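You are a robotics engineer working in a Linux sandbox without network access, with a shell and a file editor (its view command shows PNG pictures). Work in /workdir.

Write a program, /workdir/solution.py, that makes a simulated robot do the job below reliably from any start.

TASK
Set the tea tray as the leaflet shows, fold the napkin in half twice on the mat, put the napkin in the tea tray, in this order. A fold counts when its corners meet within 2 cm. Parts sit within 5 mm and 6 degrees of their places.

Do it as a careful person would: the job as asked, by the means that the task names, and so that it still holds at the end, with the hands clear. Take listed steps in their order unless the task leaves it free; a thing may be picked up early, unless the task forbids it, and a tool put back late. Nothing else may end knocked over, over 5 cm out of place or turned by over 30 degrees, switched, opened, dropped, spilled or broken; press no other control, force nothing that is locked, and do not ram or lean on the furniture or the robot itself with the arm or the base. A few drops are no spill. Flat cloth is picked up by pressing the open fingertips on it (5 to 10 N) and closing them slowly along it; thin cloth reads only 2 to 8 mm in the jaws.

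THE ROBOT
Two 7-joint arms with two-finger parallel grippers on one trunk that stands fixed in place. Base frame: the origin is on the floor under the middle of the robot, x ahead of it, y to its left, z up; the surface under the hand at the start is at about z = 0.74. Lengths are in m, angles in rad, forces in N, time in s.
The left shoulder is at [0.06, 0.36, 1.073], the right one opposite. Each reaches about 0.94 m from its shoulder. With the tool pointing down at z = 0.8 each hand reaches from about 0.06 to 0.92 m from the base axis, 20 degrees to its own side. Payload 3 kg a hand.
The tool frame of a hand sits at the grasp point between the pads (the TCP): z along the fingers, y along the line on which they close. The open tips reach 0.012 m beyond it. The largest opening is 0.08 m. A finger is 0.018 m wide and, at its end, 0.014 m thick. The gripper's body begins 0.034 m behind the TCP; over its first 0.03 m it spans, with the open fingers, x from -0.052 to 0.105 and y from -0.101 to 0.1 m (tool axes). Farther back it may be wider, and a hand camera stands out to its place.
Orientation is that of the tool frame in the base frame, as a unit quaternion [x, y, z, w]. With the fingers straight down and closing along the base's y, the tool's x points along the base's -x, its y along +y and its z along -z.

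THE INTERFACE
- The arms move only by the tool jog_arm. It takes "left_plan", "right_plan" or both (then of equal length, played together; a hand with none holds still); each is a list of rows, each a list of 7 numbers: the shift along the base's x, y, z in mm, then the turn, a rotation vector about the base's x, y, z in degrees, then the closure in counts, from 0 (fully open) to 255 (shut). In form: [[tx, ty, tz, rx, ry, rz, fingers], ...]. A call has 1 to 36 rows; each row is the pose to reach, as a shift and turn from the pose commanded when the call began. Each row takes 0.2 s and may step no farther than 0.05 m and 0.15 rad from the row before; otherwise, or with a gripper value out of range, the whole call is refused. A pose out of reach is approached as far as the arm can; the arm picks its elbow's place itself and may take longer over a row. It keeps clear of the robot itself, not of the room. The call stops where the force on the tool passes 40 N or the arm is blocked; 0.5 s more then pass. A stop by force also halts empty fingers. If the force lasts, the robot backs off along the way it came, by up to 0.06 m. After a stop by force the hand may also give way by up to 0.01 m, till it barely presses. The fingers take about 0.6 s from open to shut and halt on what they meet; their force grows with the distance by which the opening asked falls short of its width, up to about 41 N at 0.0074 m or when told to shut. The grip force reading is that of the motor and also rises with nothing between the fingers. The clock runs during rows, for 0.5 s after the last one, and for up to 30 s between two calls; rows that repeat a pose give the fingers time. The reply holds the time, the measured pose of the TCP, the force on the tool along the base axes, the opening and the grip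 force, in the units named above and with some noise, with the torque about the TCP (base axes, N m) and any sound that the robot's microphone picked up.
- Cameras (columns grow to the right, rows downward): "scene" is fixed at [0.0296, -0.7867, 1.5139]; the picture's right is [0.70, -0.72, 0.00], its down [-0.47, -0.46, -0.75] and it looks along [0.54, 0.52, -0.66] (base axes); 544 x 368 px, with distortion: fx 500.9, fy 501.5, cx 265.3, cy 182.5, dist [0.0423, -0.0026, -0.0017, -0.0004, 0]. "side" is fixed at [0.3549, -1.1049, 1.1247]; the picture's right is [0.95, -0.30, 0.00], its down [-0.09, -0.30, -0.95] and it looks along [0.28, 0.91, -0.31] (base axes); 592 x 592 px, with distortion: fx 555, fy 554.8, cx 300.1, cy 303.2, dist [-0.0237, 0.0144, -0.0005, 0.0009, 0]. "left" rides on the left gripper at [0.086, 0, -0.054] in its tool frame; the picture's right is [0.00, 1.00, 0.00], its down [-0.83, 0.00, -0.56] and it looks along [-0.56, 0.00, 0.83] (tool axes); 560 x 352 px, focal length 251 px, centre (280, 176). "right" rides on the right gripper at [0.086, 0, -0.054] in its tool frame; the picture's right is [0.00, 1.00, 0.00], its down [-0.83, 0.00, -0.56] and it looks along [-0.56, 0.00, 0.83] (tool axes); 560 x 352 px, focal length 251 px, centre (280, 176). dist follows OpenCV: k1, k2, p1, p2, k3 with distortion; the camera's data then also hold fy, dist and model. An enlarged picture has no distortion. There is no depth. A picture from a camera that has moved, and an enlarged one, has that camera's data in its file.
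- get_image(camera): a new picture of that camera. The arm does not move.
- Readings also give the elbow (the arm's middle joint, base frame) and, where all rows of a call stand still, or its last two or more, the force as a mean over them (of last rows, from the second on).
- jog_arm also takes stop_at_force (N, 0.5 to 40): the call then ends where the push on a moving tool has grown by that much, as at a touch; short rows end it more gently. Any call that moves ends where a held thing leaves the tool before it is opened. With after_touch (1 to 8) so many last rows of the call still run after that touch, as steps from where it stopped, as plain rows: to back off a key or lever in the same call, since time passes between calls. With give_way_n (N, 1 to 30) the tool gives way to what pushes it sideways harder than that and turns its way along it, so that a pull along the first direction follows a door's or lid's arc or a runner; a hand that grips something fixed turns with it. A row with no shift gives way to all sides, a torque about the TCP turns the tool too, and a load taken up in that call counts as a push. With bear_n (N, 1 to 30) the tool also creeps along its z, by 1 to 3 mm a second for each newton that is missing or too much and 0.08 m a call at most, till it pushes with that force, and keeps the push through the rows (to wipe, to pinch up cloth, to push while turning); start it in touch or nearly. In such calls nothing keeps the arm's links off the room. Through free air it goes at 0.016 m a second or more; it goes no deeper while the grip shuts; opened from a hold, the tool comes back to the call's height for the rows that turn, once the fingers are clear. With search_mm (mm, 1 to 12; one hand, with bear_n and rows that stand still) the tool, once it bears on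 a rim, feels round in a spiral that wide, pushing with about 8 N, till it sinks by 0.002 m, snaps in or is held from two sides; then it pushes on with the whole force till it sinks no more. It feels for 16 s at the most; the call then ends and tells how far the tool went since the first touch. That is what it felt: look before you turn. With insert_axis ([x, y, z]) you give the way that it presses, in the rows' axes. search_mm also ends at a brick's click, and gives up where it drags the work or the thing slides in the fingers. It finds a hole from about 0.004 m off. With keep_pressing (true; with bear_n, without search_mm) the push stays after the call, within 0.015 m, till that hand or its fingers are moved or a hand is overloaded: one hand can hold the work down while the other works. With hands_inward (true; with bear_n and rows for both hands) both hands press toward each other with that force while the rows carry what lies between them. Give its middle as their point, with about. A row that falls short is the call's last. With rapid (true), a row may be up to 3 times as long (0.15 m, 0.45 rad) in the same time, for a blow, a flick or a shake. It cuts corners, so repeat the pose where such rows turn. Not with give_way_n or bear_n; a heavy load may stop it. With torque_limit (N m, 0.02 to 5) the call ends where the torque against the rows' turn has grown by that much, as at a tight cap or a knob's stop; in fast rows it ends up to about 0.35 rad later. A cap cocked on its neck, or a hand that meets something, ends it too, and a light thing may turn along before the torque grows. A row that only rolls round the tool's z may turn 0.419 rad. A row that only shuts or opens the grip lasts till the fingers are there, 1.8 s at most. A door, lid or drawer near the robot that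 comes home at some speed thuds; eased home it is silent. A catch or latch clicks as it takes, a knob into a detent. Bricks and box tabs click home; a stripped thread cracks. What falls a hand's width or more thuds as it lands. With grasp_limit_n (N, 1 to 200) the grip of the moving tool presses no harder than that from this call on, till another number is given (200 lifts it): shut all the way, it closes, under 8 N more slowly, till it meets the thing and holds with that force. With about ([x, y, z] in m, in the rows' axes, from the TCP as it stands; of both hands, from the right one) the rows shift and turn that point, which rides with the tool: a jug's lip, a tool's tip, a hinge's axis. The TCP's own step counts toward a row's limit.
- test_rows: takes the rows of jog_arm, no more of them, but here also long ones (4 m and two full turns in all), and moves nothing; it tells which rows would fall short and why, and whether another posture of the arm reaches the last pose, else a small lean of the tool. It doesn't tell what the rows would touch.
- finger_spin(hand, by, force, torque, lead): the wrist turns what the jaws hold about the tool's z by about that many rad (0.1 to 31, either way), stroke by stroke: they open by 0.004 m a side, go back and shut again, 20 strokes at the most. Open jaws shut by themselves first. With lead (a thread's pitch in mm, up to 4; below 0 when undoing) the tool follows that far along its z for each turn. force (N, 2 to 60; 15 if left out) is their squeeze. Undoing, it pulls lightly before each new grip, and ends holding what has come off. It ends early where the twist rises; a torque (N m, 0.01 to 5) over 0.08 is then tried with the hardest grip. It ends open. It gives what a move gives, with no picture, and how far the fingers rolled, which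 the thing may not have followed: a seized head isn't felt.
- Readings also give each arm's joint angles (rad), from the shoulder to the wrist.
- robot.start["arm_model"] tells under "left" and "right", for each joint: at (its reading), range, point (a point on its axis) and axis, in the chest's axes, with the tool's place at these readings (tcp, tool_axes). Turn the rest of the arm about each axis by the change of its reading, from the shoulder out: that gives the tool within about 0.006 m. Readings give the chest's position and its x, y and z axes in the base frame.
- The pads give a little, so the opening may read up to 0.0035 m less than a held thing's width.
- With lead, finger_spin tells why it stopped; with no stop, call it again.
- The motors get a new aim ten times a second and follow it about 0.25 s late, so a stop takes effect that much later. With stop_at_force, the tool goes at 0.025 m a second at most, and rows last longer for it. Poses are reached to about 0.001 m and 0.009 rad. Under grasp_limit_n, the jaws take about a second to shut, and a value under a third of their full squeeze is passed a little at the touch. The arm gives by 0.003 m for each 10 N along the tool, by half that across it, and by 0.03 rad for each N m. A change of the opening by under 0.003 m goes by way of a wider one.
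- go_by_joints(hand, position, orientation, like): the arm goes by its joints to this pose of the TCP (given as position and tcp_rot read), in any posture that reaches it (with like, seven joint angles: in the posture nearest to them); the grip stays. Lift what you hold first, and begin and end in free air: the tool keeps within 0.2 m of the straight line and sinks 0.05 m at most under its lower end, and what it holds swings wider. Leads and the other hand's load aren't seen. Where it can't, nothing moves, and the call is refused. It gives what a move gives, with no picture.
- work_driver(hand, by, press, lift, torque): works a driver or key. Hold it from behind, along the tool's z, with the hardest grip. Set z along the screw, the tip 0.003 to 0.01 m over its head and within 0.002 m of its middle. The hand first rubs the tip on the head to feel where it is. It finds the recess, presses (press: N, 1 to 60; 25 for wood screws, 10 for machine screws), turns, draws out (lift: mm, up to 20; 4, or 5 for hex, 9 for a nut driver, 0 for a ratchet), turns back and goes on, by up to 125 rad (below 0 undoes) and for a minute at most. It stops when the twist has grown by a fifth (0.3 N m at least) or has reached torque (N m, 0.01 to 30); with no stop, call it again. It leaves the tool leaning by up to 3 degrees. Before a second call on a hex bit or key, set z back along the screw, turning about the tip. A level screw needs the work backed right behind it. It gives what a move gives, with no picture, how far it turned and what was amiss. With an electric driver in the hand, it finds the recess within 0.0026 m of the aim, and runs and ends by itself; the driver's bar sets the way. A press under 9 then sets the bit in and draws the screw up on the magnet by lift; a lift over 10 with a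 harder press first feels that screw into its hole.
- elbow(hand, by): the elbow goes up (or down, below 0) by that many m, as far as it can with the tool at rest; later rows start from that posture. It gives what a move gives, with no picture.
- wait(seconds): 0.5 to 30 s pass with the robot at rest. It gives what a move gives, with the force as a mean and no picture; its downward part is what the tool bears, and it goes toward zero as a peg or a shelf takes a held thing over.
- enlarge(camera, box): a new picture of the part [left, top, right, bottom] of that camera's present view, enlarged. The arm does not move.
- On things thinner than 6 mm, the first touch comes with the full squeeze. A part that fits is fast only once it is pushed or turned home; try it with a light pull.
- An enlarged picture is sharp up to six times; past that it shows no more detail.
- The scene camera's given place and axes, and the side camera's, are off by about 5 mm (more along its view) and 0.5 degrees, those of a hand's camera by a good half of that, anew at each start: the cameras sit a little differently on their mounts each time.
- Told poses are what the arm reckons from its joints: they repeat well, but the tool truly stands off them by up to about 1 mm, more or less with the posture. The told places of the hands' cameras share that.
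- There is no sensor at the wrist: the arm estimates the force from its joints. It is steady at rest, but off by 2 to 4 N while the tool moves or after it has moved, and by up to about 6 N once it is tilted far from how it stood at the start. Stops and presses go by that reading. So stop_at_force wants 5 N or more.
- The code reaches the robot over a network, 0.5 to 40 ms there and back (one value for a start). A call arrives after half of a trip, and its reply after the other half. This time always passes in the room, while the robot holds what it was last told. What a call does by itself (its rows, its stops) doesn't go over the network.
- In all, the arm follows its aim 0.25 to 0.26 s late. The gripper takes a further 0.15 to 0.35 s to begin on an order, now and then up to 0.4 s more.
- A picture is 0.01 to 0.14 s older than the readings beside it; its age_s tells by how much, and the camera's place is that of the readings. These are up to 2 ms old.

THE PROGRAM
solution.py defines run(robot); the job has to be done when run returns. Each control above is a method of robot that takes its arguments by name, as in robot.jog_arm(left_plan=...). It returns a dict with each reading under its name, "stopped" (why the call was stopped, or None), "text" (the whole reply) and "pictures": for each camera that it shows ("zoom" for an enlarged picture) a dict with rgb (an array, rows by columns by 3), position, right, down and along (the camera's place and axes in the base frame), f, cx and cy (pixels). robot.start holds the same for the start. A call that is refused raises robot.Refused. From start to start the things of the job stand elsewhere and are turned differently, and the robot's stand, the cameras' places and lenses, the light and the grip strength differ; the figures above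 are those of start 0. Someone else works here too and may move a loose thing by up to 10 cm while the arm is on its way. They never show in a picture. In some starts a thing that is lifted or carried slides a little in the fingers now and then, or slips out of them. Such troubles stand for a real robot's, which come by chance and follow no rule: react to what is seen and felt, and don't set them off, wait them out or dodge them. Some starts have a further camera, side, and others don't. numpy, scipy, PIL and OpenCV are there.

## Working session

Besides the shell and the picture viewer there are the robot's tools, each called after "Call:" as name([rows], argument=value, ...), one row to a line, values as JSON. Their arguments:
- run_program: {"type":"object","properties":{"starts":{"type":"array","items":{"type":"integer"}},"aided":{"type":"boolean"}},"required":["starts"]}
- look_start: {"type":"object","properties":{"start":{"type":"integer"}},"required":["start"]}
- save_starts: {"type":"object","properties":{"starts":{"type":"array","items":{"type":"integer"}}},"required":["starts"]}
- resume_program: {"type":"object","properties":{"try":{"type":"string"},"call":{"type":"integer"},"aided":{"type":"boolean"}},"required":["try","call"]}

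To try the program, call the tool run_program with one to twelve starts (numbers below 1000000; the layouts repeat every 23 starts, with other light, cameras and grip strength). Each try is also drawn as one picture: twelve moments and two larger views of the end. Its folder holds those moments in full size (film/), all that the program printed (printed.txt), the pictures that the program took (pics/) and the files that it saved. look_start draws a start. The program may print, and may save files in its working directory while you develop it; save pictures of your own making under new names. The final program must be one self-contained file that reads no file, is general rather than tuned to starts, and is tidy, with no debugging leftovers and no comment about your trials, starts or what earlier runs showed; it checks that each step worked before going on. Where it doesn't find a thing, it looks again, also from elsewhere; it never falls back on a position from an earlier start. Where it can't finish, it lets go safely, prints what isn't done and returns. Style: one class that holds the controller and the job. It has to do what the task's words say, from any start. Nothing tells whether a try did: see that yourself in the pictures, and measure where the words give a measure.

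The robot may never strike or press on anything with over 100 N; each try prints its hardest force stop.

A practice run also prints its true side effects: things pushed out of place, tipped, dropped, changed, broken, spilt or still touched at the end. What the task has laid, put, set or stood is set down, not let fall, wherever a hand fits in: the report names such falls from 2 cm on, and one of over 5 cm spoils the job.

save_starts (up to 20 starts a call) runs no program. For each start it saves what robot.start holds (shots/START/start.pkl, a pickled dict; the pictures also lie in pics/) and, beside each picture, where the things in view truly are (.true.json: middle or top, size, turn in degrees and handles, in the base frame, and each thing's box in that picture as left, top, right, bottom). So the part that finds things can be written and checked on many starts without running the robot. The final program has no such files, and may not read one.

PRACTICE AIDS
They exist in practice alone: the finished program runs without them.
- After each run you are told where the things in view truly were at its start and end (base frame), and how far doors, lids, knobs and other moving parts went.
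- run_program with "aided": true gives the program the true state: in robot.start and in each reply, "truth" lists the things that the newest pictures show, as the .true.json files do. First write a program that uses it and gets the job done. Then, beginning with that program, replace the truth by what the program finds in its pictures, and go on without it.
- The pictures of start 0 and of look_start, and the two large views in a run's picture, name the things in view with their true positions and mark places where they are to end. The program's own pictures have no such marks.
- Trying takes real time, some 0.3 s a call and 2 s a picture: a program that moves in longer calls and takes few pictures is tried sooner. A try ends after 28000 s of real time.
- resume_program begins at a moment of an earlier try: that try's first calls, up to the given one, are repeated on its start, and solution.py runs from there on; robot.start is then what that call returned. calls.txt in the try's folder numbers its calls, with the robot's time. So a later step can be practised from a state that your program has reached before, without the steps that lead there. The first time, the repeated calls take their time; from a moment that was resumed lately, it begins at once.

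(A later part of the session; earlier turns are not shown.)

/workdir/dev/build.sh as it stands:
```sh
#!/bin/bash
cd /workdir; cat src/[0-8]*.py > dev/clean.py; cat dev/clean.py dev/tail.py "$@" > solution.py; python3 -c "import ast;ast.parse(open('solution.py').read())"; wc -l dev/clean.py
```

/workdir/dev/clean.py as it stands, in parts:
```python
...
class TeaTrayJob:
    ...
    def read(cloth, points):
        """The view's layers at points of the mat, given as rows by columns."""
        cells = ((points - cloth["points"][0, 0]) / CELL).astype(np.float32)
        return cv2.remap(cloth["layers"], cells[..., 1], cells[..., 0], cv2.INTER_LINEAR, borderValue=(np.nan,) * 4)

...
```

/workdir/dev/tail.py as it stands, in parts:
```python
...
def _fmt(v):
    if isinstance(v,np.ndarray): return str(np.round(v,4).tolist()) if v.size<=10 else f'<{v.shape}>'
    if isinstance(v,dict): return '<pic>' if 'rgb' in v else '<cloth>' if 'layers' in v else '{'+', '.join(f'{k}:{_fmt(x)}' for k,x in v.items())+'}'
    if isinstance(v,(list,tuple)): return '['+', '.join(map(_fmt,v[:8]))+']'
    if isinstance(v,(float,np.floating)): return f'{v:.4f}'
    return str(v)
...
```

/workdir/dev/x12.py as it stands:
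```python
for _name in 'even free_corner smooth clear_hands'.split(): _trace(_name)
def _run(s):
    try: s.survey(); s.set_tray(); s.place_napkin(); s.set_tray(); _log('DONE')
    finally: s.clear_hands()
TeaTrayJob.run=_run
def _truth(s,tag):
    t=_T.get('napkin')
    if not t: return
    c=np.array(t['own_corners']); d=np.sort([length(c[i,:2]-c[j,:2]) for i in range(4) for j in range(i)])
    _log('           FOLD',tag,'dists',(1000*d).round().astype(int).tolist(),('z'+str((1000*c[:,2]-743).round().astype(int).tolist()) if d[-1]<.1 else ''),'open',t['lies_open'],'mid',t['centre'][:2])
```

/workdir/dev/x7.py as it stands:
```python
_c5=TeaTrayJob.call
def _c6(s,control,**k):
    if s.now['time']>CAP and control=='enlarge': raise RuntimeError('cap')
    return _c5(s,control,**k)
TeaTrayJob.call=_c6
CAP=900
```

```bash
cd /workdir; cat src/7_cloth.py src/7_fold.py
```

```text
    # ---------------------------------------------------------------- planning a lay

    def assignments(self, name):
        """The ways to give the holds of a lay to the hands."""
        return [(self.tray_hand,)] if name == "drag" else list(itertools.permutations(HANDS, len(LAYS[name]["holds"])))

    @staticmethod
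    def handy(hand, xy, yaw):
        """The yaw, taken round to where the wrist has its range at that place."""
        return wrap(yaw, heading(xy - SHOULDER[hand][:2]) - 45 * SIDE[hand])

    @staticmethod
    def crowding(room, wanted=0.015):
        return 20 * np.maximum(wanted - room, 0) + 200 * np.maximum(min(wanted, 0) - room, 0)

    def pinches(self, name, hold, hand, grips, wanted=0.015):
        """The poses, by flip and tilt, in which the hand can take the grips (x, y, yaw), and what each costs.

        Near its shoulder the arm is too stiff to bear gently on the mat.
        """
        lay, xy = LAYS[name], grips[..., None, None, :2]
        tilts, flips = vec(*lay["tilts"][hold]), vec(*lay["flips"])[:, None]
        yaw = self.handy(hand, xy, grips[..., None, None, 2] + flips)
        poses = pose(xy, PINCH_Z, yaw, tilts[:, None] * unit(yaw), lay["opening"])
        stiff = 12 * np.maximum(0.44 - length(xy - SHOULDER[hand][:2]), 0)
        return poses, self.crowding(self.slack({hand: poses}), wanted) + stiff + 0.0002 * ((tilts - tilts[0]) ** 2 + flips)

    def footprint(self, name, sites):
        """Points of the napkin as it lies after the lay at these sites."""
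        back, front, half = LAYS[name]["covers"]
        x, y = grid(np.linspace(back, front, 5), np.linspace(-half, half, 5))
        return placed(sites[..., None, :], np.c_[x, y, 0 * x])[..., :2]

    def sites(self, name):
        """The best frames (x, y, yaw) for a lay, with their costs: on the mat, clear of things, good for the next grips."""
        lay = LAYS[name]
        to_end = (-np.mean(lay["covers"][:2]), 0, 0)
        if name not in self.best_sites:
            x, y, yaw = grid(np.linspace(-0.12, 0.08, 11), np.linspace(-0.15, 0.15, 11), np.arange(0, 360, 15))
            sites = placed(placed(self.mat, np.c_[x, y, yaw]), to_end)
            cloth = self.footprint(name, sites)
            overhang = np.maximum((abs((cloth - self.mat[:2]) @ axes(self.mat[2]).T) - self.mat_half).max(-1) + 0.015, 0)
            off_table = np.maximum(self.table[0] - cloth, cloth - self.table[1]).max(-1)
            room = np.minimum(self.room(at_height(cloth, CLOTH_Z + 0.01)), -off_table).min(-1)
            costs = ((6 if lay["exact"] else 2) * (overhang.max(-1) + 3 * overhang.mean(-1))
                     + 0.5 * self.crowding(room, 0.04) + 0.3 * np.hypot(x, y))
            if name == "second":
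                costs += 0.4 * (1 - (unit(sites[:, 2] + 45) * normed(self.tray[:2] - sites[:, :2])).sum(1))
            best = np.argsort(costs)[:1500]
            sites, costs = sites[best], costs[best] + self.strain(name, sites[best])
            best = np.argsort(costs)[:600]
            sites, costs = sites[best], costs[best]
            costs += 1.5 * np.concatenate([self.ease(lay["then"][0], placed(some[:, None], lay["then"][1:]))
                                           for some in np.array_split(sites, 12)])
            best = np.argsort(costs)[:200]
            self.best_sites[name] = sites[best], costs[best] - self.strain(name, sites[best])
        return self.best_sites[name]

    def strain(self, name, sites):
        """What the hardest end of the lay's way costs the hands at each site."""
        lay, costs = LAYS[name], {}
        ends = vec(lay["way"][0], lay["way"][-1])
        for (hold, (aside, yaw)), hand in itertools.product(enumerate(lay["holds"]), HANDS):
            places = placed(sites[:, None, None], [(x, aside, yaw) for x in ends[:, 0]])
            yaws = self.handy(hand, places[..., :2], places[..., 2] + vec(*lay["flips"])[:, None])
            costs[hold, hand] = self.leaned(hand, pose(places, ends[:, 1], yaws), lay["tilts"][hold][:1])[1].max(-1).min(-1)
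        return np.min([sum(costs[pair] for pair in enumerate(hands)) for hands in self.assignments(name)], 0)

    def ease(self, name, grips):
        """What it costs to take each of these sets of grips with room to spare."""
        return np.min([self.first_poses(name, hands, grips, 0.028)[1].min((-1, -2)) for hands in self.assignments(name)], 0)

    def leaned(self, hand, poses, tilts, ahead=None):
        """The poses, each with the lean that suits it best, and what they cost; near the mat level tips are best."""
        along = [tilt * unit(poses[..., 3]) for tilt in tilts]
        outward = normed(poses[..., :2] - SHOULDER[hand][:2])
        leans = along + [along[0] + angle * outward for angle in (12, 22, 32, 44)]
        leans = np.stack(leans + ([] if ahead is None else [along[0] + angle * ahead for angle in (-12, 12, 22)]), -2)
        options = pose(poses[..., None, :2], poses[..., None, 2], poses[..., None, 3], leans, 0)
        uneven = abs((leans * unit(options[..., 3] + 90)).sum(-1)) * (options[..., 2] < 0.78)
        costs = self.crowding(self.slack({hand: options})) + 0.0001 * length(leans - along[0][..., None, :]) ** 2 + 0.02 * uneven
        return pick_along(options, costs.argmin(-1)), costs.min(-1)

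    def plan_lay(self, name, choices):
        """The best of the choices (cost, grips) for a lay: its site and each hand's poses from the pinch on; or None."""
        lay, options = LAYS[name], []
        for (cost, grips), hands in itertools.product(choices, self.assignments(name)):
            sites, site_costs = self.sites(name) if lay["covers"] else (placed(grips, (-lay["way"][0][0], 0, 0)), np.zeros(1))
            starts, start_costs = self.first_poses(name, hands, grips)
            if start_costs.min() > 1.2:
                continue
            swing = wrap(sites[:, 2] - 90 - heading(grips[-1, :2] - grips[0, :2])) if len(hands) == 2 else 0 * site_costs
            totals, ways = (cost + site_costs + 2e-5 * swing ** 2)[:, None, None] + start_costs, []
            for hold, hand in enumerate(hands):
                aside, yaw = lay["holds"][hold]
                aside = np.sign(aside) * min(abs(aside), length(grips[0, :2] - grips[-1, :2]) / 2 + lay["widen"])
                places = placed(sites[:, None], [(x, aside, yaw) for x, _ in lay["way"]])[:, None]
                twist = wrap(sites[:, 2] + yaw - grips[hold, 2] - swing)
                first = starts[hand][:, 0, 3] if hold == 0 else starts[hand][0, :, 3]
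                yaws = (first + (swing + twist)[:, None])[..., None]
                if len(hands) == 1:
                    yaws = self.handy(hand, places[..., -1:, :2], yaws)
                way, costs = self.leaned(hand, pose(places, vec(*lay["way"])[:, 1], yaws), lay["tilts"][hold])
                totals = totals + np.expand_dims(costs.max(-1), 2 - hold)
                ways.append(way)
            if len(hands) == 2:
                room = self.slack(dict(zip(hands, (ways[0][:, :, None], ways[1][:, None]))))
                totals += self.crowding(room.min(-1), 0.008)
            else:
                totals -= 0.4 * SIDE[hands[0]] * (sites[:, 1, None, None] + grips[0, 1])
            for site, *flips in np.transpose(np.unravel_index(np.argsort(totals, None)[:8], totals.shape)):
                options.append((totals[(site, *flips)], sites[site], grips,
                                {hand: [starts[hand][tuple(flips)], *ways[hold][site, flips[hold]]] for hold, hand in enumerate(hands)}))
        plans = []
        for cost, site, grips, ways in sorted(options, key=lambda option: option[0])[:16]:
            ways = self.lifted(name, ways)
            rows = self.rows({hand: way[0] for hand, way in ways.items()}, ways, 0.1, 30)
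            idle = {OTHER[hand]: self.aside(OTHER[hand], own) for hand, own in rows.items() if len(rows) == 1}
            cost += self.crowding(self.slack({**rows, **idle}).min(), 0.005)
            plans.append(dict(cost=cost, site=site, grips=grips, ways=ways, idle=idle, done=False))
        return min((plan for plan in plans if plan["cost"] < 7), key=lambda plan: plan["cost"], default=None)

    def first_poses(self, name, hands, grips, wanted=0.015):
        """The best poses for taking the grips, and their costs, by the flip of the first hand and of the second."""
        poses, costs = {}, 0
        for hold, hand in enumerate(hands):
            own, own_costs = self.pinches(name, hold, hand, grips[..., hold, :], wanted)
            others = (-3, -1) if hold == 0 else (-4, -2)
            poses[hand] = np.expand_dims(own, (others[0] - 1, others[1] - 1))
            costs = costs + np.expand_dims(own_costs, others)
        shape = (*costs.shape[:-2], -1)
        together = self.crowding(self.between(*(self.arm(hand, own) for hand, own in poses.items())), 0.004) if len(hands) == 2 else 0
        poses = {hand: np.broadcast_to(own, (*costs.shape, 7)).reshape(*shape, 7) for hand, own in poses.items()}
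        costs = (costs + together).reshape(shape)
        return {hand: pick_along(own, costs.argmin(-1)) for hand, own in poses.items()}, costs.min(-1)

    def lifted(self, name, ways):
        """The ways with the poses that lead from the pinch up to where the napkin hangs, turning about the hands' middle."""
        ends = np.array([way[:2] for way in ways.values()])
        middles, spans = ends[..., :2].mean(0), ends[0, :, :2] - ends[-1, :, :2]
        swing = wrap(heading(spans[1]) - heading(spans[0]))
        shares = vec(0, 0, 0.2, 0.4, 0.6, 0.8)
        heights = vec(0.2, 0.9, 1, 1, 1, 1) if LAYS[name]["exact"] else vec(0.1, 0.4, 0.7, 0.9, 1, 1)
        line = np.interp(shares, (0, 1), length(spans))[:, None] * unit(heading(spans[0]) + shares * swing)
        result = {}
        for hold, (hand, way) in enumerate(ways.items()):
            xy = middles[0] + shares[:, None] * (middles[1] - middles[0]) + (0.5 - hold) * line
            poses = pose(xy, way[0][2] + heights * (way[1][2] - way[0][2]), way[0][3] + shares * (way[1][3] - way[0][3]))
            result[hand] = np.array([way[0], *self.leaned(hand, poses, [way[0][4:6] @ unit(way[0][3])])[0], *way[1:]])
        return result

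    def trails(self, grip, ends, area, half):
        """The curves (x, y, heading) on which the folded napkin is best drawn from the grip to one of the ends, and their costs.

        It has to swing clear of things, is not to be pushed, and is to come to lie within `half` of the frame `area`.
        """
        end, leave, arrive, out, back = grid(range(len(ends)), (-80, -40, 0, 40, 80), (-60, -30, 0, 30, 60), (0.15, 0.35, 0.6), (0.2, 0.4, 0.6, 0.85))
        ends, span = ends[end], length(ends[end, :2] - grip[:2])
        controls = np.stack(np.broadcast_arrays(grip[:2], grip[:2] + (out * span)[:, None] * unit(grip[2] + leave),
                                                ends[:, :2] - (back * span)[:, None] * unit(ends[:, 2] + arrive), ends[:, :2]), 1)
        share, power = np.linspace(0, 1, 25)[:, None], np.arange(4)
        trails = at_height(vec(1, 3, 3, 1) * share ** power * (1 - share) ** power[::-1] @ controls, grip[2])
        for before, now in zip(trails.transpose(1, 0, 2), trails.transpose(1, 0, 2)[1:]):
            now[:, 2] = wrap(heading(now[:, :2] - before[:, :2] + DRAG_PIVOT * unit(before[:, 2])), before[:, 2])
        steps = np.diff(trails[..., :2], axis=1)
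        pushed = np.maximum(0.2 * length(steps) - (steps * unit(trails[:, 1:, 2])).sum(-1), 0).sum(1)
        cloth = placed(trails[:, ::2, None], DRAG_OUTLINE)[..., :2]
        brushed = np.maximum(0.015 - self.room(at_height(cloth, 0.775), ["tray"]), 0)
        off_table = np.maximum(np.maximum(self.table[0] - cloth, cloth - self.table[1]).max(-1), 0)
        overhang = np.maximum((abs((cloth[:, -1] - area[:2]) @ axes(area[2]).T) - half).max(-1) + vec(0, 0, 0, 0, 0.018)[[*range(5)] * 2], 0)
        far = np.maximum(length(trails[..., :2] - SHOULDER[self.tray_hand][:2]).max(1) - 0.8, 0)
        costs = (length(steps).sum(1) + 25 * pushed + 4 * (brushed + 0.5 * off_table).sum((1, 2)) + 30 * overhang.max(1) + 15 * far
                 + 0.002 * abs(np.diff(trails[..., 2])).sum(1))
        best = np.argsort(costs)[:160]
        return trails[best], costs[best]

    def plan_drag(self, grip, ends, area, half):
        """The best of the trails that the arm can follow, as the plan of a lay; or None."""
        hand, (trails, costs) = self.tray_hand, self.trails(grip, ends, area, half)
        starts, start_costs = self.first_poses("drag", [hand], grip[None] + vec(0, 0, 90))
        to_go = np.cumsum(length(np.diff(trails[:, ::-1, :2], axis=1, prepend=trails[:, -1:, :2])), 1)[:, ::-1]
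        heights = np.minimum(np.interp(self.room(at_height(trails, 0.79), ["tray"]), (0.03, 0.07), (0.865, 0.815)),
                             np.interp(to_go, (0, 0.05, 0.1, 0.16), (0.775, 0.8, 0.82, 0.87)))
        wanted = starts[hand][:, 0, 3, None, None] + trails[..., 2] - grip[2]
        middle = heading(trails[..., :2] - SHOULDER[hand][:2]) - 45 * SIDE[hand]
        yaws = np.clip(wanted, middle - 146, middle + 146)
        ways, way_costs = self.leaned(hand, pose(trails, heights, yaws)[:, :, 2::2], (0,), unit(trails[:, 2::2, 2]))
        totals = start_costs[:, :1] + costs + way_costs.max(-1) + 2 * way_costs.mean(-1) + 0.0006 * abs(wanted - yaws).max(-1) ** 2
        plans = []
        for flip, index in np.transpose(np.unravel_index(np.argsort(totals, None)[:6], totals.shape)):
            start = starts[hand][flip, 0]
            way = {hand: np.array([start, shifted(start, z=0.03, opening=0), *ways[flip, index]])}
            rows = self.rows({hand: start}, way, 0.1, 30)
            idle = {OTHER[hand]: self.aside(OTHER[hand], rows[hand])}
            cost = totals[flip, index] + self.crowding(self.slack({**rows, **idle}).min(), 0.0)
            plans.append(dict(cost=cost, site=trails[index, -1], grips=grip[None] + vec(0, 0, 90), ways=way, idle=idle, done=False))
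        return min((plan for plan in plans if plan["cost"] < 14), key=lambda plan: plan["cost"], default=None)

    # ---------------------------------------------------------------- handling the napkin

    def lay(self, name, cloth, choices):
        return self.carry_out(name, cloth, self.plan_lay(name, choices))

    def carry_out(self, name, cloth, plan):
        """Pinches the napkin as planned, lifts it and lays it down.

        Returns None if that is out of reach; else the plan, in which "done" tells whether it was carried out.
        """
        if not plan:
            return None
        lay, ways = LAYS[name], plan["ways"]
        above = {hand: self.within_reach(hand, shifted(way[0], z=0.095)) for hand, way in ways.items()}
        if not self.travel({**above, **plan["idle"]}, low=0.86):
            return None
        grips = {hand: self.aim_grip(lay, hold, hand, way[0], plan["grips"][hold, 2], cloth)
                 for hold, (hand, way) in enumerate(ways.items())}
        if None in grips.values():
            return plan
        if self.pinch(grips, lay["force"]):
            rows = self.rows(self.aim, {hand: way[1:] for hand, way in ways.items()}, lay["speed"])
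            if lay["exact"] and len(ways) == 2:
                planned, actual = (length(a[:2] - b[:2]) for a, b in ([way[0] for way in ways.values()], self.aim.values()))
                rows = self.narrowed(rows, np.minimum(np.arange(len(rows["left"])) / 8, 1) * (planned - actual) / 2)
            plan["done"] = self.draw(rows, name != "drag")
        if plan["done"] and lay["covers"]:
            self.napkin = self.footprint(name, plan["site"])
        self.let_go(list(ways), plan["done"] * lay["leave"] * unit(plan["site"][2]), lay["press"])
        return plan

    def aim_grip(self, lay, hold, hand, down, yaw, cloth):
        """Corrects a planned pinch by a close look; returns how it is to be made, or None if the napkin has been moved."""
        near = self.flatten(self.picture(hand), down[:2], 0.2)
        offset = self.offset(cloth, near, down[:2], lay["exact"])
        if offset is None:
            return None
        down, inward = shifted(down, offset), yaw + 90 * lay["sweep"]
        if lay["depths"]:
            tilt = np.radians(down[4:6] @ unit(inward))
            bearing = 0.012 * np.sin(tilt) - 0.009 * np.clip(tilt / 0.12, -1, 1)
            down[:2] = self.border(near, down[:2] + 0.02 * unit(inward), inward + 180) + (lay["depths"][hold] - bearing) * unit(inward)
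        sweep = lay["sweep"] * lay["opening"] / 2000 * unit(inward)
        down = shifted(down, -sweep)
        pads = placed(down[[0, 1, 3]], [(0, side * (0.005 + lay["opening"] / 2000), 0) for side in (-1, 1)])
        bare = not lay["exact"] and not (self.read(near, pads[None, :, :2])[..., 0] > 0.5).any()
        return dict(down=down, sweep=sweep, bare=bare, layers=lay["layers"][hold], thick=lay["thick"])

    @staticmethod
    def narrowed(rows, by):
        """The rows of both hands, each hand brought that much nearer to the other."""
        inward = normed(rows["right"][:, :2] - rows["left"][:, :2]) * np.reshape(by, (-1, 1))
        return {hand: shifted(own, SIDE[hand] * inward) for hand, own in rows.items()}

    def draw(self, rows, back):
        """Carries the cloth along the rows; tells whether it got to the end.

        It goes on after a slide, and with the hands nearer together if the cloth is taut; after a bump or a loss it may go back.
        """
        reached = 0
        for _ in range(6):
            stopped = self.play({hand: own[reached:] for hand, own in rows.items()})
            holding = min(map(self.width, rows)) > 0.0006
            if not stopped:
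                return holding
            reached += np.argmin(sum(length(own[reached:, :3] - self.aim[hand][:3]) for hand, own in rows.items()))
            across = normed(self.aim["right"][:3] - self.aim["left"][:3])
            taut = len(rows) == 2 and min(SIDE[hand] * across @ self.now[hand + "_force"] for hand in rows) > 4
            if taut:
                rows = self.narrowed(rows, 0.018)
            self.move({hand: [own[reached]] for hand, own in rows.items()}, 0.1)
            if not holding or not (taut or "left the tool" in stopped):
                break
        if back:
            self.play({hand: own[reached::-1] for hand, own in rows.items()})
        return False

    def offset(self, cloth, near, at, exact):
        """How far from `at` a close view shows that spot of the napkin; None if the napkin has been moved."""
        steps = np.arange(-0.045, 0.046, 0.003)
        offsets = np.stack(grid(steps, steps), -1)
        shows, red = np.nan_to_num(self.read(cloth, at + offsets[None])[0]).T
        score, place = self.fit_patch(near, vec(*at, 0), offsets, red, shows, ((0.006, 2), (0.0012, 0.5)))
        if score > 0.55:
            return place[:2] - at
        there = np.nanmean(self.read(near, at + 0.3 * offsets[None])[..., 0]) > 0.3
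        return np.zeros(2) if there and not exact else None

    def skimming(self, poses, gap):
        """The poses at the height where the fingertips pass that far above the mat."""
        along, across = (np.radians(abs((poses[..., 4:6] * unit(poses[..., 3] + turn)).sum(-1))) for turn in (0, 90))
        tips = 0.012 * np.cos(np.hypot(along, across)) + 0.009 * np.sin(along) + (0.014 + poses[..., 6] / 2000) * np.sin(across)
        return shifted(poses, z=MAT_Z + tips + gap - poses[..., 2])

    def pinch(self, grips, force):
        """Presses the open fingers on the cloth, closes them along it and lifts a little; tells whether all grips are sound.

        Hands whose pads stand astride a narrow end, on the bare mat, close just above it.
        """
        shares = np.r_[0, np.linspace(0, 1, 8), 1, 1, 1]
        for attempt in range(3):
            downs = {hand: shifted(grip["down"], opening=grip["down"][6] + 4 * attempt) for hand, grip in grips.items()}
            self.move({hand: [self.skimming(down, gap) for gap in (0.05, 0.012)[min(attempt, 1):]] for hand, down in downs.items()}, 0.1)
            for hand, down in downs.items():
                self.touch(hand, self.skimming(down, 0.0015 - 0.0004 * attempt if grips[hand]["bare"] else -0.003)[2], 5)
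            rows = {hand: shifted(self.aim[hand], shares[:, None] * grips[hand]["sweep"], opening=(1 - shares) * down[6])
                    for hand, down in downs.items()}
            pressing = {hand: own for hand, own in rows.items() if not grips[hand]["bare"]}
            if pressing and not self.play(pressing, grasp_limit_n=200, bear_n=force, insert_axis=[0, 0, -1]):
                rows = {hand: own for hand, own in rows.items() if hand not in pressing}
            for hand, own in rows.items():
                own[:, 2] = max(self.aim[hand][2], self.skimming(own[0], 0.0007)[2])
                own[:, 6] = np.minimum(own[:, 6], 1000 * self.width(hand))
            if rows:
                self.play(rows, grasp_limit_n=200)
            self.play({hand: shifted(self.aim[hand], z=vec(1, 1, 1, 1, 2, 3, 4) * 0.0035) for hand in grips})
            for hand, grip in grips.items():
                if LEAST_WIDTH[1] < self.width(hand) < LEAST_WIDTH[grip["layers"]]:
                    self.regrip(hand)
            grips = {hand: grip for hand, grip in grips.items() if not LEAST_WIDTH[grip["layers"]] < self.width(hand) < grip["thick"]}
            if not grips:
                return True
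            self.move({hand: [self.skimming(self.aim[hand], 0.002)] for hand in grips}, 0.05)
            self.play({hand: shifted(self.aim[hand], opening=shares * downs[hand][6]) for hand in grips})
        return False

    def regrip(self, hand):
        """Lets go of a pleat in the lower layer and takes it again farther in, where the upper layer lies over it."""
        inward = unit(self.aim[hand][3])
        self.move({hand: [shifted(self.aim[hand], z=-0.011)]}, 0.05)
        self.play({hand: shifted(self.aim[hand], opening=vec(14, 14))})
        up = shifted(self.aim[hand], z=0.022)
        over = pose(up[:2] + 0.009 * inward, up[2], up[3], 8 * inward, 30)
        self.move({hand: [up, over]}, 0.1)
        self.touch(hand, self.skimming(over, 0.003)[2], 5)
        self.play({hand: shifted(self.aim[hand], opening=vec(22, 14, 6, 0, 0))}, grasp_limit_n=200)
        self.move({hand: [shifted(self.aim[hand], z=0.011)]}, 0.03)

    def let_go(self, hands, shift, press):
        """Opens the hands, if asked to with the tips on the cloth so that they spread its pleat, and takes them up.

        Over a long shift they open only a little, so that the rear finger lays the pinched end flat.
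        """
        shares = np.r_[np.linspace(0, 1, 6), 1]
        openings = 46 * shares if length(shift) < 0.03 else np.minimum(80 * shares, 16)
        rows = {hand: shifted(self.aim[hand], shares[:, None] * shift, opening=openings) for hand in hands}
        if press:
            rows = {hand: self.skimming(own, 0.002) for hand, own in rows.items()}
            self.move({hand: [own[0]] for hand, own in rows.items()}, 0.03)
        if self.play(rows):
            self.set_fingers(dict.fromkeys(hands, 46))
        self.rise(hands, 0.09)

    def stroke(self, lines):
        """Slides shut fingertips over the cloth along one line of points or two at once; tells whether they reach."""
        yaw, tilt = grid(np.arange(0, 360, 15), (0, 11, 22, 32, -12, -24, -34, -44))
        options = []
        for hands in itertools.permutations(HANDS, len(lines)):
            ways, costs = {hand: self.rest(hand) for hand in HANDS}, np.zeros((1, 1))
            for hand, (start, *more) in zip(hands, lines):
                yaws = self.handy(hand, start, yaw)
                poses = pose(np.array([start, start, *more])[:, None], PINCH_Z, yaws, tilt[:, None] * unit(yaws), 0)
                poses[0, :, 2] += 0.06
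                arm = start - SHOULDER[hand][:2]
                jam = 0.33 * (normed(np.diff([start, *more], axis=0)) @ arm).max() / (arm @ arm)
                own = (self.crowding(self.slack({hand: poses}).min(0)) + 0.0002 * tilt ** 2 + 1.5 * max(jam - 0.5, 0)
                       + 0.0005 * abs(yaws - self.rest(hand)[3]) - 0.2 * SIDE[hand] * start[1])
                best = np.expand_dims(np.argsort(own)[:20], HANDS.index(OTHER[hand]))
                ways[hand], costs = poses[:, best], costs + own[best]
            costs = costs + self.crowding(self.slack(ways, apart=0.04 * (len(lines) == 1)).min(0))
            ways = dict(zip(HANDS, np.broadcast_arrays(*ways.values())))
            best = np.unravel_index(costs.argmin(), costs.shape)
            options.append((costs[best], {hand: ways[hand][(slice(None), *best)] for hand in hands}))
        cost, ways = min(options, key=lambda option: option[0])
        if cost > 1.2 or not self.travel({hand: ways[hand][0] if hand in ways else self.rest(hand) for hand in HANDS}):
            return False
        self.move({hand: [self.skimming(way[1], 0.009)] for hand, way in ways.items()}, 0.1)
        for hand, way in ways.items():
            self.touch(hand, self.skimming(way[1], -0.005)[2], 5)
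        self.move({hand: shifted(self.aim[hand], (way[2:] - way[1])[:, :2]) for hand, way in ways.items()}, 0.04,
                  bear_n=5, insert_axis=[0, 0, -1])
        self.rise(list(ways), 0.06)
        return True
```

```bash
cd /workdir; cat src/1_head.py src/6_cloth_see.py
```

```text
"""Sets the tea tray, folds the napkin in half twice on the mat and lays it in the tray.

A pose is [x, y, z, yaw, lean x, lean y, opening] in metres, degrees and millimetres. The yaw points
away from the hand's camera, the fingers close across it, and the lean is the way they point.
Colours are log ratios (red/green, blue/green, brightness) measured against the table's wood.
"""
import contextlib
import itertools

import cv2
import numpy as np
from scipy import ndimage, optimize, signal
from scipy.spatial.transform import Rotation

HANDS = ("left", "right")
SIDE = {"left": 1, "right": -1}
OTHER = {"left": "right", "right": "left"}
UP = np.array([0.0, 0.0, 1.0])
FELL_SHORT = "the arm fell short"

SHOULDER = {hand: np.array([0.06, 0.36 * SIDE[hand], 1.073]) for hand in HANDS}
UPPER_ARM, FOREARM, TOOL_LENGTH, WRIST_OFFSET = 0.3266, 0.3928, 0.207, 0.088
CAMERA_PLACE = np.array([0.086, 0.0, -0.054])
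CAMERA_AXES = np.array([[0, 1, 0], [-0.826, 0, -0.563], [-0.563, 0, 0.826]]).T
# Balls (x, y, z, radius) in tool axes that stand for one shut finger and for the rest of the hand.
FINGER_BALLS = np.array([[0, 0.007, 0.003, 0.010], [0, 0.014, -0.010, 0.012],
                         [0, 0.024, -0.022, 0.015], [0, 0.038, -0.038, 0.018]])
HAND_BALLS = np.array([[0, y, -0.066, 0.032] for y in (-0.07, -0.035, 0, 0.035, 0.07)]
                      + [[-0.03, 0, -0.056, 0.022], [0.082, 0, -0.059, 0.025], [0.05, 0, -0.075, 0.03],
                         [0, 0, -0.13, 0.06], [0, 0, -0.19, 0.055], [0, 0, -0.245, 0.05]])
FINGERS = 2 * len(FINGER_BALLS)

TABLE_Z, MAT_Z, TRAY_FLOOR_Z, POCKET_RIM_Z, TRAY_RIM_Z = 0.740, 0.743, 0.746, 0.760, 0.762
LEAFLET_TOP_Z, LEAFLET_DEPTH, LEAFLET_SLOPE = 1.005, 0.195, np.radians(29)
MAT_HALF, TRAY_HALF = np.array([0.185, 0.25]), np.array([0.15, 0.14])
COMPARTMENT, COMPARTMENT_HALF = np.array([-0.038, 0.0]), np.array([0.105, 0.133])
NAPKIN, PLAID, CLOTH_Z, CELL = 0.33, 0.033, 0.745, 0.0015
MAT_COLOUR, PAPER_COLOUR = np.array([-0.28, 0.38]), np.array([-0.12, 0.22])
# The parts in the leaflet's order: radius, height and the pocket's place in the tray.
PARTS = {"tea caddy": (0.0275, 0.073, (0.107, 0.0986)),
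         "sugar tin": (0.0255, 0.055, (0.107, 0.0335)),
         "milk powder tin": (0.0235, 0.051, (0.107, -0.0304)),
         "enamel cup": (0.0295, 0.062, (0.107, -0.0968))}
PART_COLOURS = dict(zip(PARTS, np.array([[-0.9, -0.1], [0.08, -1.4], [-0.12, 0.22], [1.1, 0.05]])))

# The ways to lift the napkin and lay it down, each in a frame whose x is the way that it is drawn.
# holds: y and yaw of the hands; way: their x and height; covers: the cloth's x range and half width;
# then: the next way, with its grips (x, y, yaw); depths: how far inside the edge the fingertips bear;
# sweep: the fingers close across the edge, toward the inner one; layers: how many each hand has to take.
PINCH_Z, TILTS = 0.758, (0, 11, 22, -12, -24, -32)
LAY = dict(opening=44, sweep=False, tilts=(TILTS, TILTS), flips=(0, 180), exact=True, press=False, leave=0.0, speed=0.08,
           force=7, layers=(1, 1), thick=0.0045, widen=-0.001, depths=None)
ROUGH = dict(LAY, opening=46, exact=False, speed=0.15, thick=0.02, widen=1.0)
LAYS = {
    "rope": dict(ROUGH, holds=((0, 180),), way=((-0.43, 1.19), (-0.34, 1.08), (-0.04, 0.79), (0, 0.77)),
                 covers=(-0.43, 0.03, 0.07), then=("triangle", (0, 0, 180), (-0.39, 0, 0))),
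    "triangle": dict(ROUGH, holds=((0.185, -90), (-0.185, 90)), way=((-0.27, 1.01), (-0.2, 0.94), (0, 0.77)),
                     covers=(-0.22, 0.01, 0.21), then=("sheet", (-0.19, 0, 0), (0, 0.185, -90))),
    "sheet": dict(ROUGH, holds=((0.125, -135), (-0.125, 135)), way=((-0.345, 1.08), (-0.29, 1.03), (-0.24, 0.99), (0, 0.77)),
                  press=True, covers=(-0.29, 0.03, 0.165), then=("first", (-0.13, 0.143, -90), (-0.13, -0.143, 90))),
    "square": dict(ROUGH, holds=((0.138, -90), (-0.138, 90)), way=((-0.35, 1.08), (-0.3, 1.03), (-0.25, 0.99), (0, 0.77)),
                   press=True, opening=40, widen=0.006, covers=(-0.3, 0.025, 0.165), speed=0.12,
                   then=("first", (-0.14, 0.143, -90), (-0.14, -0.143, 90))),
    "corner": dict(ROUGH, holds=((0, 0),), way=((-0.012, 0.79), (0, 0.762)), covers=None, opening=54, press=True, speed=0.04),
    "first": dict(LAY, holds=((0.142, -90), (-0.142, 90)), way=((-0.215, 0.95), (-0.19, 0.915), (-0.115, 0.86), (0, 0.765)),
                  widen=0.003, covers=(-0.16, 0.01, 0.165), then=("second", (0, 0, 180), (-0.153, 0, 0))),
    "second": dict(LAY, holds=((0.079, -90), (-0.079, 90)), way=((-0.22, 0.93), (-0.17, 0.89), (-0.045, 0.785), (0, 0.77)),
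                   covers=(-0.16, 0.01, 0.085), then=("drag", (-0.024, 0.056, 135)), leave=0.012, speed=0.07, flips=(0,),
                   tilts=((12, 4, -4, -12, 20), (16, 21, 11, 8)), depths=(0.008, 0.0045), layers=(1, 2), thick=0.006),
    "drag": dict(LAY, holds=((0, 90),), covers=(-0.15, 0, 0.06), opening=50, sweep=True, force=11, leave=0.046, speed=0.07, thick=0.008),
}
LEAST_WIDTH = {1: 0.0008, 2: 0.0024}
# The twice folded napkin is drawn by its closed corner: how far in it is held, the distance from there to the
# point about which it swings, and its outline about the grip.
DRAG_DEPTH, DRAG_PIVOT = 0.038, 0.125
DRAG_OUTLINE = np.array([[x, side * y, 0] for side in (-1, 1)
                         for x, y in ((0.033, 0), (-0.02, 0.058), (-0.079, 0.112), (-0.137, 0.058), (-0.195, 0))])


def vec(*values):
    return np.array(values, float)


def length(v):
    return np.linalg.norm(v, axis=-1)


def normed(v):
    return v / np.maximum(length(v), 1e-9)[..., None]


def unit(degrees):
    return np.stack([np.cos(np.radians(degrees)), np.sin(np.radians(degrees))], -1)


def heading(v):
    return np.degrees(np.arctan2(v[..., 1], v[..., 0]))


def wrap(value, centre=0.0, period=360.0):
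    return (value - centre + period / 2) % period - period / 2 + centre


def axes(degrees):
    """Rows: the direction at that angle and the one a quarter turn to its left."""
    return np.array([unit(degrees), unit(degrees + 90)])


def at_height(xy, z):
    xy = np.asarray(xy, float)
    return np.concatenate([xy[..., :2], np.broadcast_to(z, xy.shape[:-1])[..., None]], -1)


def pose(xy, z, yaw=0.0, lean=(0.0, 0.0), opening=80.0):
    """One pose, or an array of them where the arguments are arrays."""
    xy, lean = np.asarray(xy, float), np.asarray(lean, float)
    return np.stack(np.broadcast_arrays(xy[..., 0], xy[..., 1], z, yaw, lean[..., 0], lean[..., 1], opening), -1)


def shifted(poses, xy=(0.0, 0.0), z=0.0, opening=None):
    if opening is None:
        return poses + pose(xy, z, opening=0.0)
    return poses * (np.arange(7) < 6) + pose(xy, z, opening=opening)


def placed(frames, local):
    """Places (x, y, yaw) that are given in the frames (x, y, yaw), in the base frame."""
    frames, local = np.asarray(frames, float), np.asarray(local, float)
    xy = frames[..., :2] + local[..., :1] * unit(frames[..., 2]) + local[..., 1:2] * unit(frames[..., 2] + 90)
    return at_height(xy, frames[..., 2] + local[..., 2])


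def pick_along(values, index):
    """From the last axis but one of the values, the entries that the index names."""
    return np.take_along_axis(values, index[..., None, None], -2)[..., 0, :]


def grid(*ranges):
    """Every combination of the given values, as one flat array for each of them."""
    return [g.ravel() for g in np.meshgrid(*ranges, indexing="ij")]


class TeaTrayJob:
    """The controller of both arms and their cameras, and the job that they do."""

    def __init__(self, robot):
        self.robot = robot
        self.now = dict(robot.start)
        self.aim = {hand: pose((0, 0), 0) for hand in HANDS}
        self.load = {hand: None for hand in HANDS}
        self.mount = {hand: np.zeros(6) for hand in HANDS}
        self.wood = {}
        self.table = self.mat = self.mat_half = self.leaflet = self.tray = self.wall = self.tray_hand = None
        self.parts, self.best_sites = {}, {}
        self.napkin = np.zeros((0, 2))
        for hand in HANDS:
            self.aim[hand] = self.measured(hand)

    # ---------------------------------------------------------------- seeing the napkin

    def flatten(self, picture, centre, half):
        """The picture laid on the mat: where it shows the napkin, and how red that is there."""
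        points = self.plane(centre, (half, half), CELL, CLOTH_Z)
        shows = self.sample(picture, self.napkin_pixels(picture), points)
        red = self.sample(picture, np.clip(picture["colour"][..., 0] + 0.1, 0, 0.9), points)
        return dict(points=points[..., :2], layers=np.dstack([shows, red]))

    def look_at_napkin(self, toward=None):
        """A view of the whole napkin, with its outline and corners; from over its middle, or its end `toward` that heading."""
        for attempt in range(6):
            if not len(self.napkin):
                self.search(attempt)
                continue
            middle = (self.napkin.min(0) + self.napkin.max(0)) / 2
            ring = unit(np.arange(0, 360, 15))
            cover = self.napkin[np.argmax(self.napkin @ ring.T, 0)] + (0.05 + 0.02 * attempt) * ring
            target = middle if toward is None else self.napkin[np.argmax(self.napkin @ unit(toward))]
            cloth = self.flatten(self.view(HANDS, target, cover, 0.48 + 0.025 * attempt), middle, 0.4)
            shows = cloth["layers"][..., 0]
            pieces = self.blobs((shows > 0.5) & (self.room(at_height(cloth["points"], 0.78), ["tray"]) > 0.004), 1500)
            self.napkin = cloth["points"][pieces[0]][::40] if pieces else np.zeros((0, 2))
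            if not pieces:
                continue
            if attempt >= 2 or not (self.morph(pieces[0], cv2.MORPH_DILATE, 3) & np.isnan(shows)).any():
                return self.describe(cloth, ndimage.binary_fill_holes(pieces[0]))
        raise RuntimeError("the napkin was not found")

    def describe(self, cloth, mask):
        shows = cloth["layers"][..., 0]
        shows[...] = np.where(np.isnan(shows), np.nan, mask)
        cloth.update(inside=cloth["points"][mask], area=mask.sum() * CELL ** 2, tips=self.tips(cloth))
        corners = [self.fit_corner(cloth, *tip) for tip in cloth["tips"]]
        cloth["corners"] = []
        for corner in sorted(corners, key=lambda corner: -corner["score"]):
            if corner["score"] > 0.55 and all(length(corner["at"] - other["at"]) > 0.02 for other in cloth["corners"]):
                cloth["corners"].append(corner)
        return cloth

    @staticmethod
    def quad(cloth):
        """The four points of the outline that span the most, anticlockwise: place, way into the cloth and score as a corner."""
        inside = cloth["inside"]
        hull = cv2.convexHull(inside.astype(np.float32))[:, 0].astype(float)
        cross = np.outer(hull[:, 0], hull[:, 1]) - np.outer(hull[:, 1], hull[:, 0])
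        triangles = cross[:, :, None] + cross[None] + cross.T[:, None]
        i, j = np.unravel_index(np.argmax(triangles.max(2) - triangles.min(2)), cross.shape)
        result = []
        for tip in hull[[i, triangles[i, j].argmin(), j, triangles[i, j].argmax()]]:
            near = [corner for corner in cloth["corners"] if length(corner["at"] - tip) < 0.14 * (corner["score"] - 0.45)]
            if near:
                blunt = max(length(inside - near[0]["at"]).min() - 0.003, 0)
                result.append(dict(near[0], tip=tip, inward=normed(near[0]["edges"].sum(0)), score=near[0]["score"] - 10 * blunt))
            else:
                result.append(dict(at=tip, tip=tip, inward=normed(inside[length(inside - tip) < 0.04].mean(0) - tip), score=0.4))
        return result

    def tips(self, cloth):
        """The points at which the outline juts out, each with the direction that leads into the cloth."""
        shows, radius = cloth["layers"][..., 0], int(0.024 / CELL)
        mask = shows > 0.5
        disc = cv2.getStructuringElement(cv2.MORPH_ELLIPSE, (2 * radius + 1,) * 2) / (np.pi * radius ** 2)
        share = cv2.filter2D(np.nan_to_num(shows), -1, disc)
        rim = mask & ~self.morph(mask, cv2.MORPH_ERODE, 1) & (share < 0.4)
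        inside, tips = cloth["points"][mask], []
        for point in cloth["points"][rim][np.argsort(share[rim])]:
            if all(length(point - tip) > 0.025 for tip, _ in tips):
                tips.append((point, normed(inside[length(inside - point) < 0.04].mean(0) - point)))
        return tips[:12]

    @staticmethod
    def read(cloth, points):
        """The view's layers at points of the mat, given as rows by columns."""
        cells = ((points - cloth["points"][0, 0]) / CELL).astype(np.float32)
        return cv2.remap(cloth["layers"], cells[..., 1], cells[..., 0], cv2.INTER_LINEAR, borderValue=(np.nan,) * 4)

    @staticmethod
    def plaid(material):
        """How red the napkin is at these places, measured from its white corner."""
        white = np.clip(0.5 + (PLAID / 6 - abs(wrap(material - PLAID / 6, 0, PLAID))) / 0.003, 0, 1)
        return (1 - 0.7 * white[..., 0]) * (1 - 0.7 * white[..., 1])

    def fit_patch(self, cloth, place, offsets, red, inside, stages):
        """Moves a patch, given as offsets from a place (x, y, angle), to where it fits best: (score, place)."""
        known = np.isfinite(inside)
        plain = inside > 0.5
        red = normed(red[plain] - red[plain].mean())
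        for reach, swing in stages:
            places = place + np.stack(grid(*[np.linspace(-r, r, 7) for r in (*np.broadcast_to(reach, 2), swing)]), -1)
            places[:, :2] = place[:2] + (places[:, :2] - place[:2]) @ axes(place[2])
            points = places[:, None, :2] + offsets[:, :1] * unit(places[:, 2])[:, None] + offsets[:, 1:] * unit(places[:, 2] + 90)[:, None]
            shows, seen = np.moveaxis(self.read(cloth, points), -1, 0)
            seen = np.nan_to_num(seen[:, plain], nan=0.45)
            wrong = np.nan_to_num(abs(shows - inside), nan=0.3)
            scores = normed(seen - seen.mean(1, keepdims=True)) @ red - wrong[:, plain].mean(1)
            if (known & ~plain).any():
                scores -= 0.8 * wrong[:, known & ~plain].mean(1)
            place = places[np.argmax(scores)]
        return scores.max(), place

    def fit_corner(self, cloth, tip, inward):
        """The napkin's corner that fits a tip best: its place, its two edges and where in the plaid they begin."""
        steps = np.r_[-0.009, -0.006, -0.003, np.arange(0.002, 0.047, 0.003)]
        offsets = np.stack(grid(steps, steps), -1)
        inside = (offsets > 0).all(1).astype(float)
        fits = []
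        for begins in itertools.product((0, PLAID / 3), repeat=2):
            fits.append((*self.fit_patch(cloth, vec(*tip, heading(inward) - 45), offsets, self.plaid(offsets + begins), inside,
                                         ((0.006, 21), (0.002, 6))), begins))
        score, place, begins = max(fits, key=lambda fit: fit[0])
        return dict(score=score, at=place[:2], edges=axes(place[2]), begins=vec(*begins))

    def fit_plaid(self, cloth, place, begins, along, across, reach):
        """Moves a place (x, y, angle) that stands for a corner of the plaid till the checks in a box beside it fit."""
        offsets = np.stack(grid(np.arange(*along, 0.003), np.arange(*across, 0.003)), -1)
        return self.fit_patch(cloth, place, offsets, self.plaid(offsets + begins), np.ones(len(offsets)),
                              ((reach, 9), (0.003, 3), (0.001, 1)))

    @staticmethod
    def next_corner(begins, steps=1):
        """Where in the plaid the edges begin at the corner that comes so many steps later, anticlockwise."""
        for _ in range(steps % 4):
            begins = vec(begins[1], PLAID / 3 - begins[0])
        return begins

    def border(self, cloth, start, way):
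        """The point at which a strip that leads that way from the start leaves the cloth."""
        along, aside = np.arange(0, 0.07, 0.0005), np.linspace(-0.012, 0.012, 9)
        strip = start + aside[:, None, None] * unit(way + 90) + along[:, None] * unit(way)
        return start + 0.0005 * np.median(np.nansum(self.read(cloth, strip)[..., 0], 1)) * unit(way)

    def middles(self, cloth):
        """The middles of opposite edges that lie flat, found by counting the checks from a clear corner.

        Each entry holds both middles (x, y, the edge's direction) and where in the plaid the first edge begins.
        """
        found = []
        for corner, back in itertools.product([tip for tip in self.quad(cloth) if tip["score"] > 0.8], (0, 1)):
            begins, places = self.next_corner(corner["begins"], -back), [vec(*corner["at"], heading(corner["edges"][0]) - 90 * back)]
            for along, across in [(checks * (1 - 2 * back), 0) for checks in (1.0, 2.0, 2.0)] + [(0, 2.0)] * 5:
                score, place = self.fit_plaid(cloth, placed(places[-1], (along * PLAID, across * PLAID, 0)), begins, (-0.03, 0.03),
                                              (-0.042, -0.006) if across else (0.006, 0.042), 0.006)
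                if score < 0.6:
                    break
                places.append(place)
            else:
                pair = places[3], places[-1] + vec(0, 0, 180)
                misses = [length(self.border(cloth, placed(place, (0, 0.03, 0))[:2], place[2] - 90) - place[:2]) for place in pair]
                central = length((pair[0] + pair[1])[:2] / 2 - cloth["inside"].mean(0)) < 0.028
                if central and max(misses) < 0.0045 and all(length(place[:2] - other[0][:2]) > 0.05 for place in pair for other in found):
                    found.append((*pair, begins))
        return found

    def read_fold(self, cloth, fold):
        """Measures a folded napkin, given roughly which way its fold faces and how its top layer's plaid begins.

        Returns None if it hasn't that shape. Else the fold gains, for the left end, the middle and the right end
        of the open edge: the top layer's places there, and the gaps (along, aside) to the layer under it.
        """
        tips = np.array([tip["at"] for tip in self.quad(cloth)])
        tips = np.roll(tips, -np.argmax(tips @ unit(fold["facing"] + 45)), 0)
        sides = np.roll(tips, -1, 0) - tips
        if (abs(length(sides) - np.tile([NAPKIN / 2, fold["long"]], 2)) > 0.045).any():
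            return None
        facing = heading(sides[3] - sides[1] + (sides[2] - sides[0]) @ axes(90)) - 90
        frame, tops, gaps, scores, widths = axes(facing), [], [], [], []
        for index, side in ((1, 1), (2, -1)):
            inner = tips[index] + vec(0.03, -0.03 * side) @ frame
            outer = self.border(cloth, inner, facing + 180) + self.border(cloth, inner, facing + 90 * side) - inner
            fits = [self.fit_plaid(cloth, vec(*(outer + vec(along, -across * side) @ frame), facing + 90 * (index - 2)),
                                   self.next_corner(fold["begins"], index - 2), (0.004, 0.046), (0.004, 0.046), 0.012)
                    for along, across in ((0.01, 0.008), (0.03, 0.008), (0.01, 0.028))]
            score, top = max(fits, key=lambda fit: fit[0] + 0.15 * (fit is fits[0]))
            own = top[2] - 90 * (index - 2)
            inner = top[:2] + vec(0.022, -0.022 * side) @ axes(own)
            gaps.append([(length(self.border(cloth, inner, own + turn) - inner) - 0.023) * sign for turn, sign in ((180, -1), (90 * side, side))])
            widths.append(2 * (self.border(cloth, top[:2] + vec(0.125, -0.045 * side) @ frame, facing) - top[:2]) @ frame[0] - NAPKIN)
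            tops.append(top[:2])
            scores.append(score)
        _, middle = self.fit_plaid(cloth, vec(*np.mean(tops, 0), facing - 90), self.next_corner(fold["begins"], -1),
                                   (-0.033, 0.033), (0.004, 0.04), 0.011)
        inner = middle[:2] + 0.022 * frame[0]
        aside = gaps[0][1] + gaps[1][1]
        gaps.insert(1, [0.023 - length(self.border(cloth, inner, facing + 180) - inner), aside])
        tops.insert(1, middle[:2])
        return dict(fold, facing=facing, tops=np.array(tops), gaps=np.array(gaps), widths=vec(*widths), scores=vec(*scores), cloth=cloth)
```

```bash
cd /workdir/dev; python3 - <<'E'
import re
t=open('tail.py').read()
t=t.replace("return '<pic>' if 'rgb' in v else","return f\"<fold {v['facing']:.0f}>\" if 'facing' in v else f\"<plan {v['done']}>\" if 'ways' in v else '<pic>' if 'rgb' in v else")
open('tail.py','w').write(t)
t=open('x7.py').read().replace('CAP=900','CAP=1050'); open('x7.py','w').write(t)
E
cd ..; dev/build.sh dev/c1.py dev/x12.py dev/x7.py; cp -r src /tmp/src_098
```

```text
1897 dev/clean.py
```

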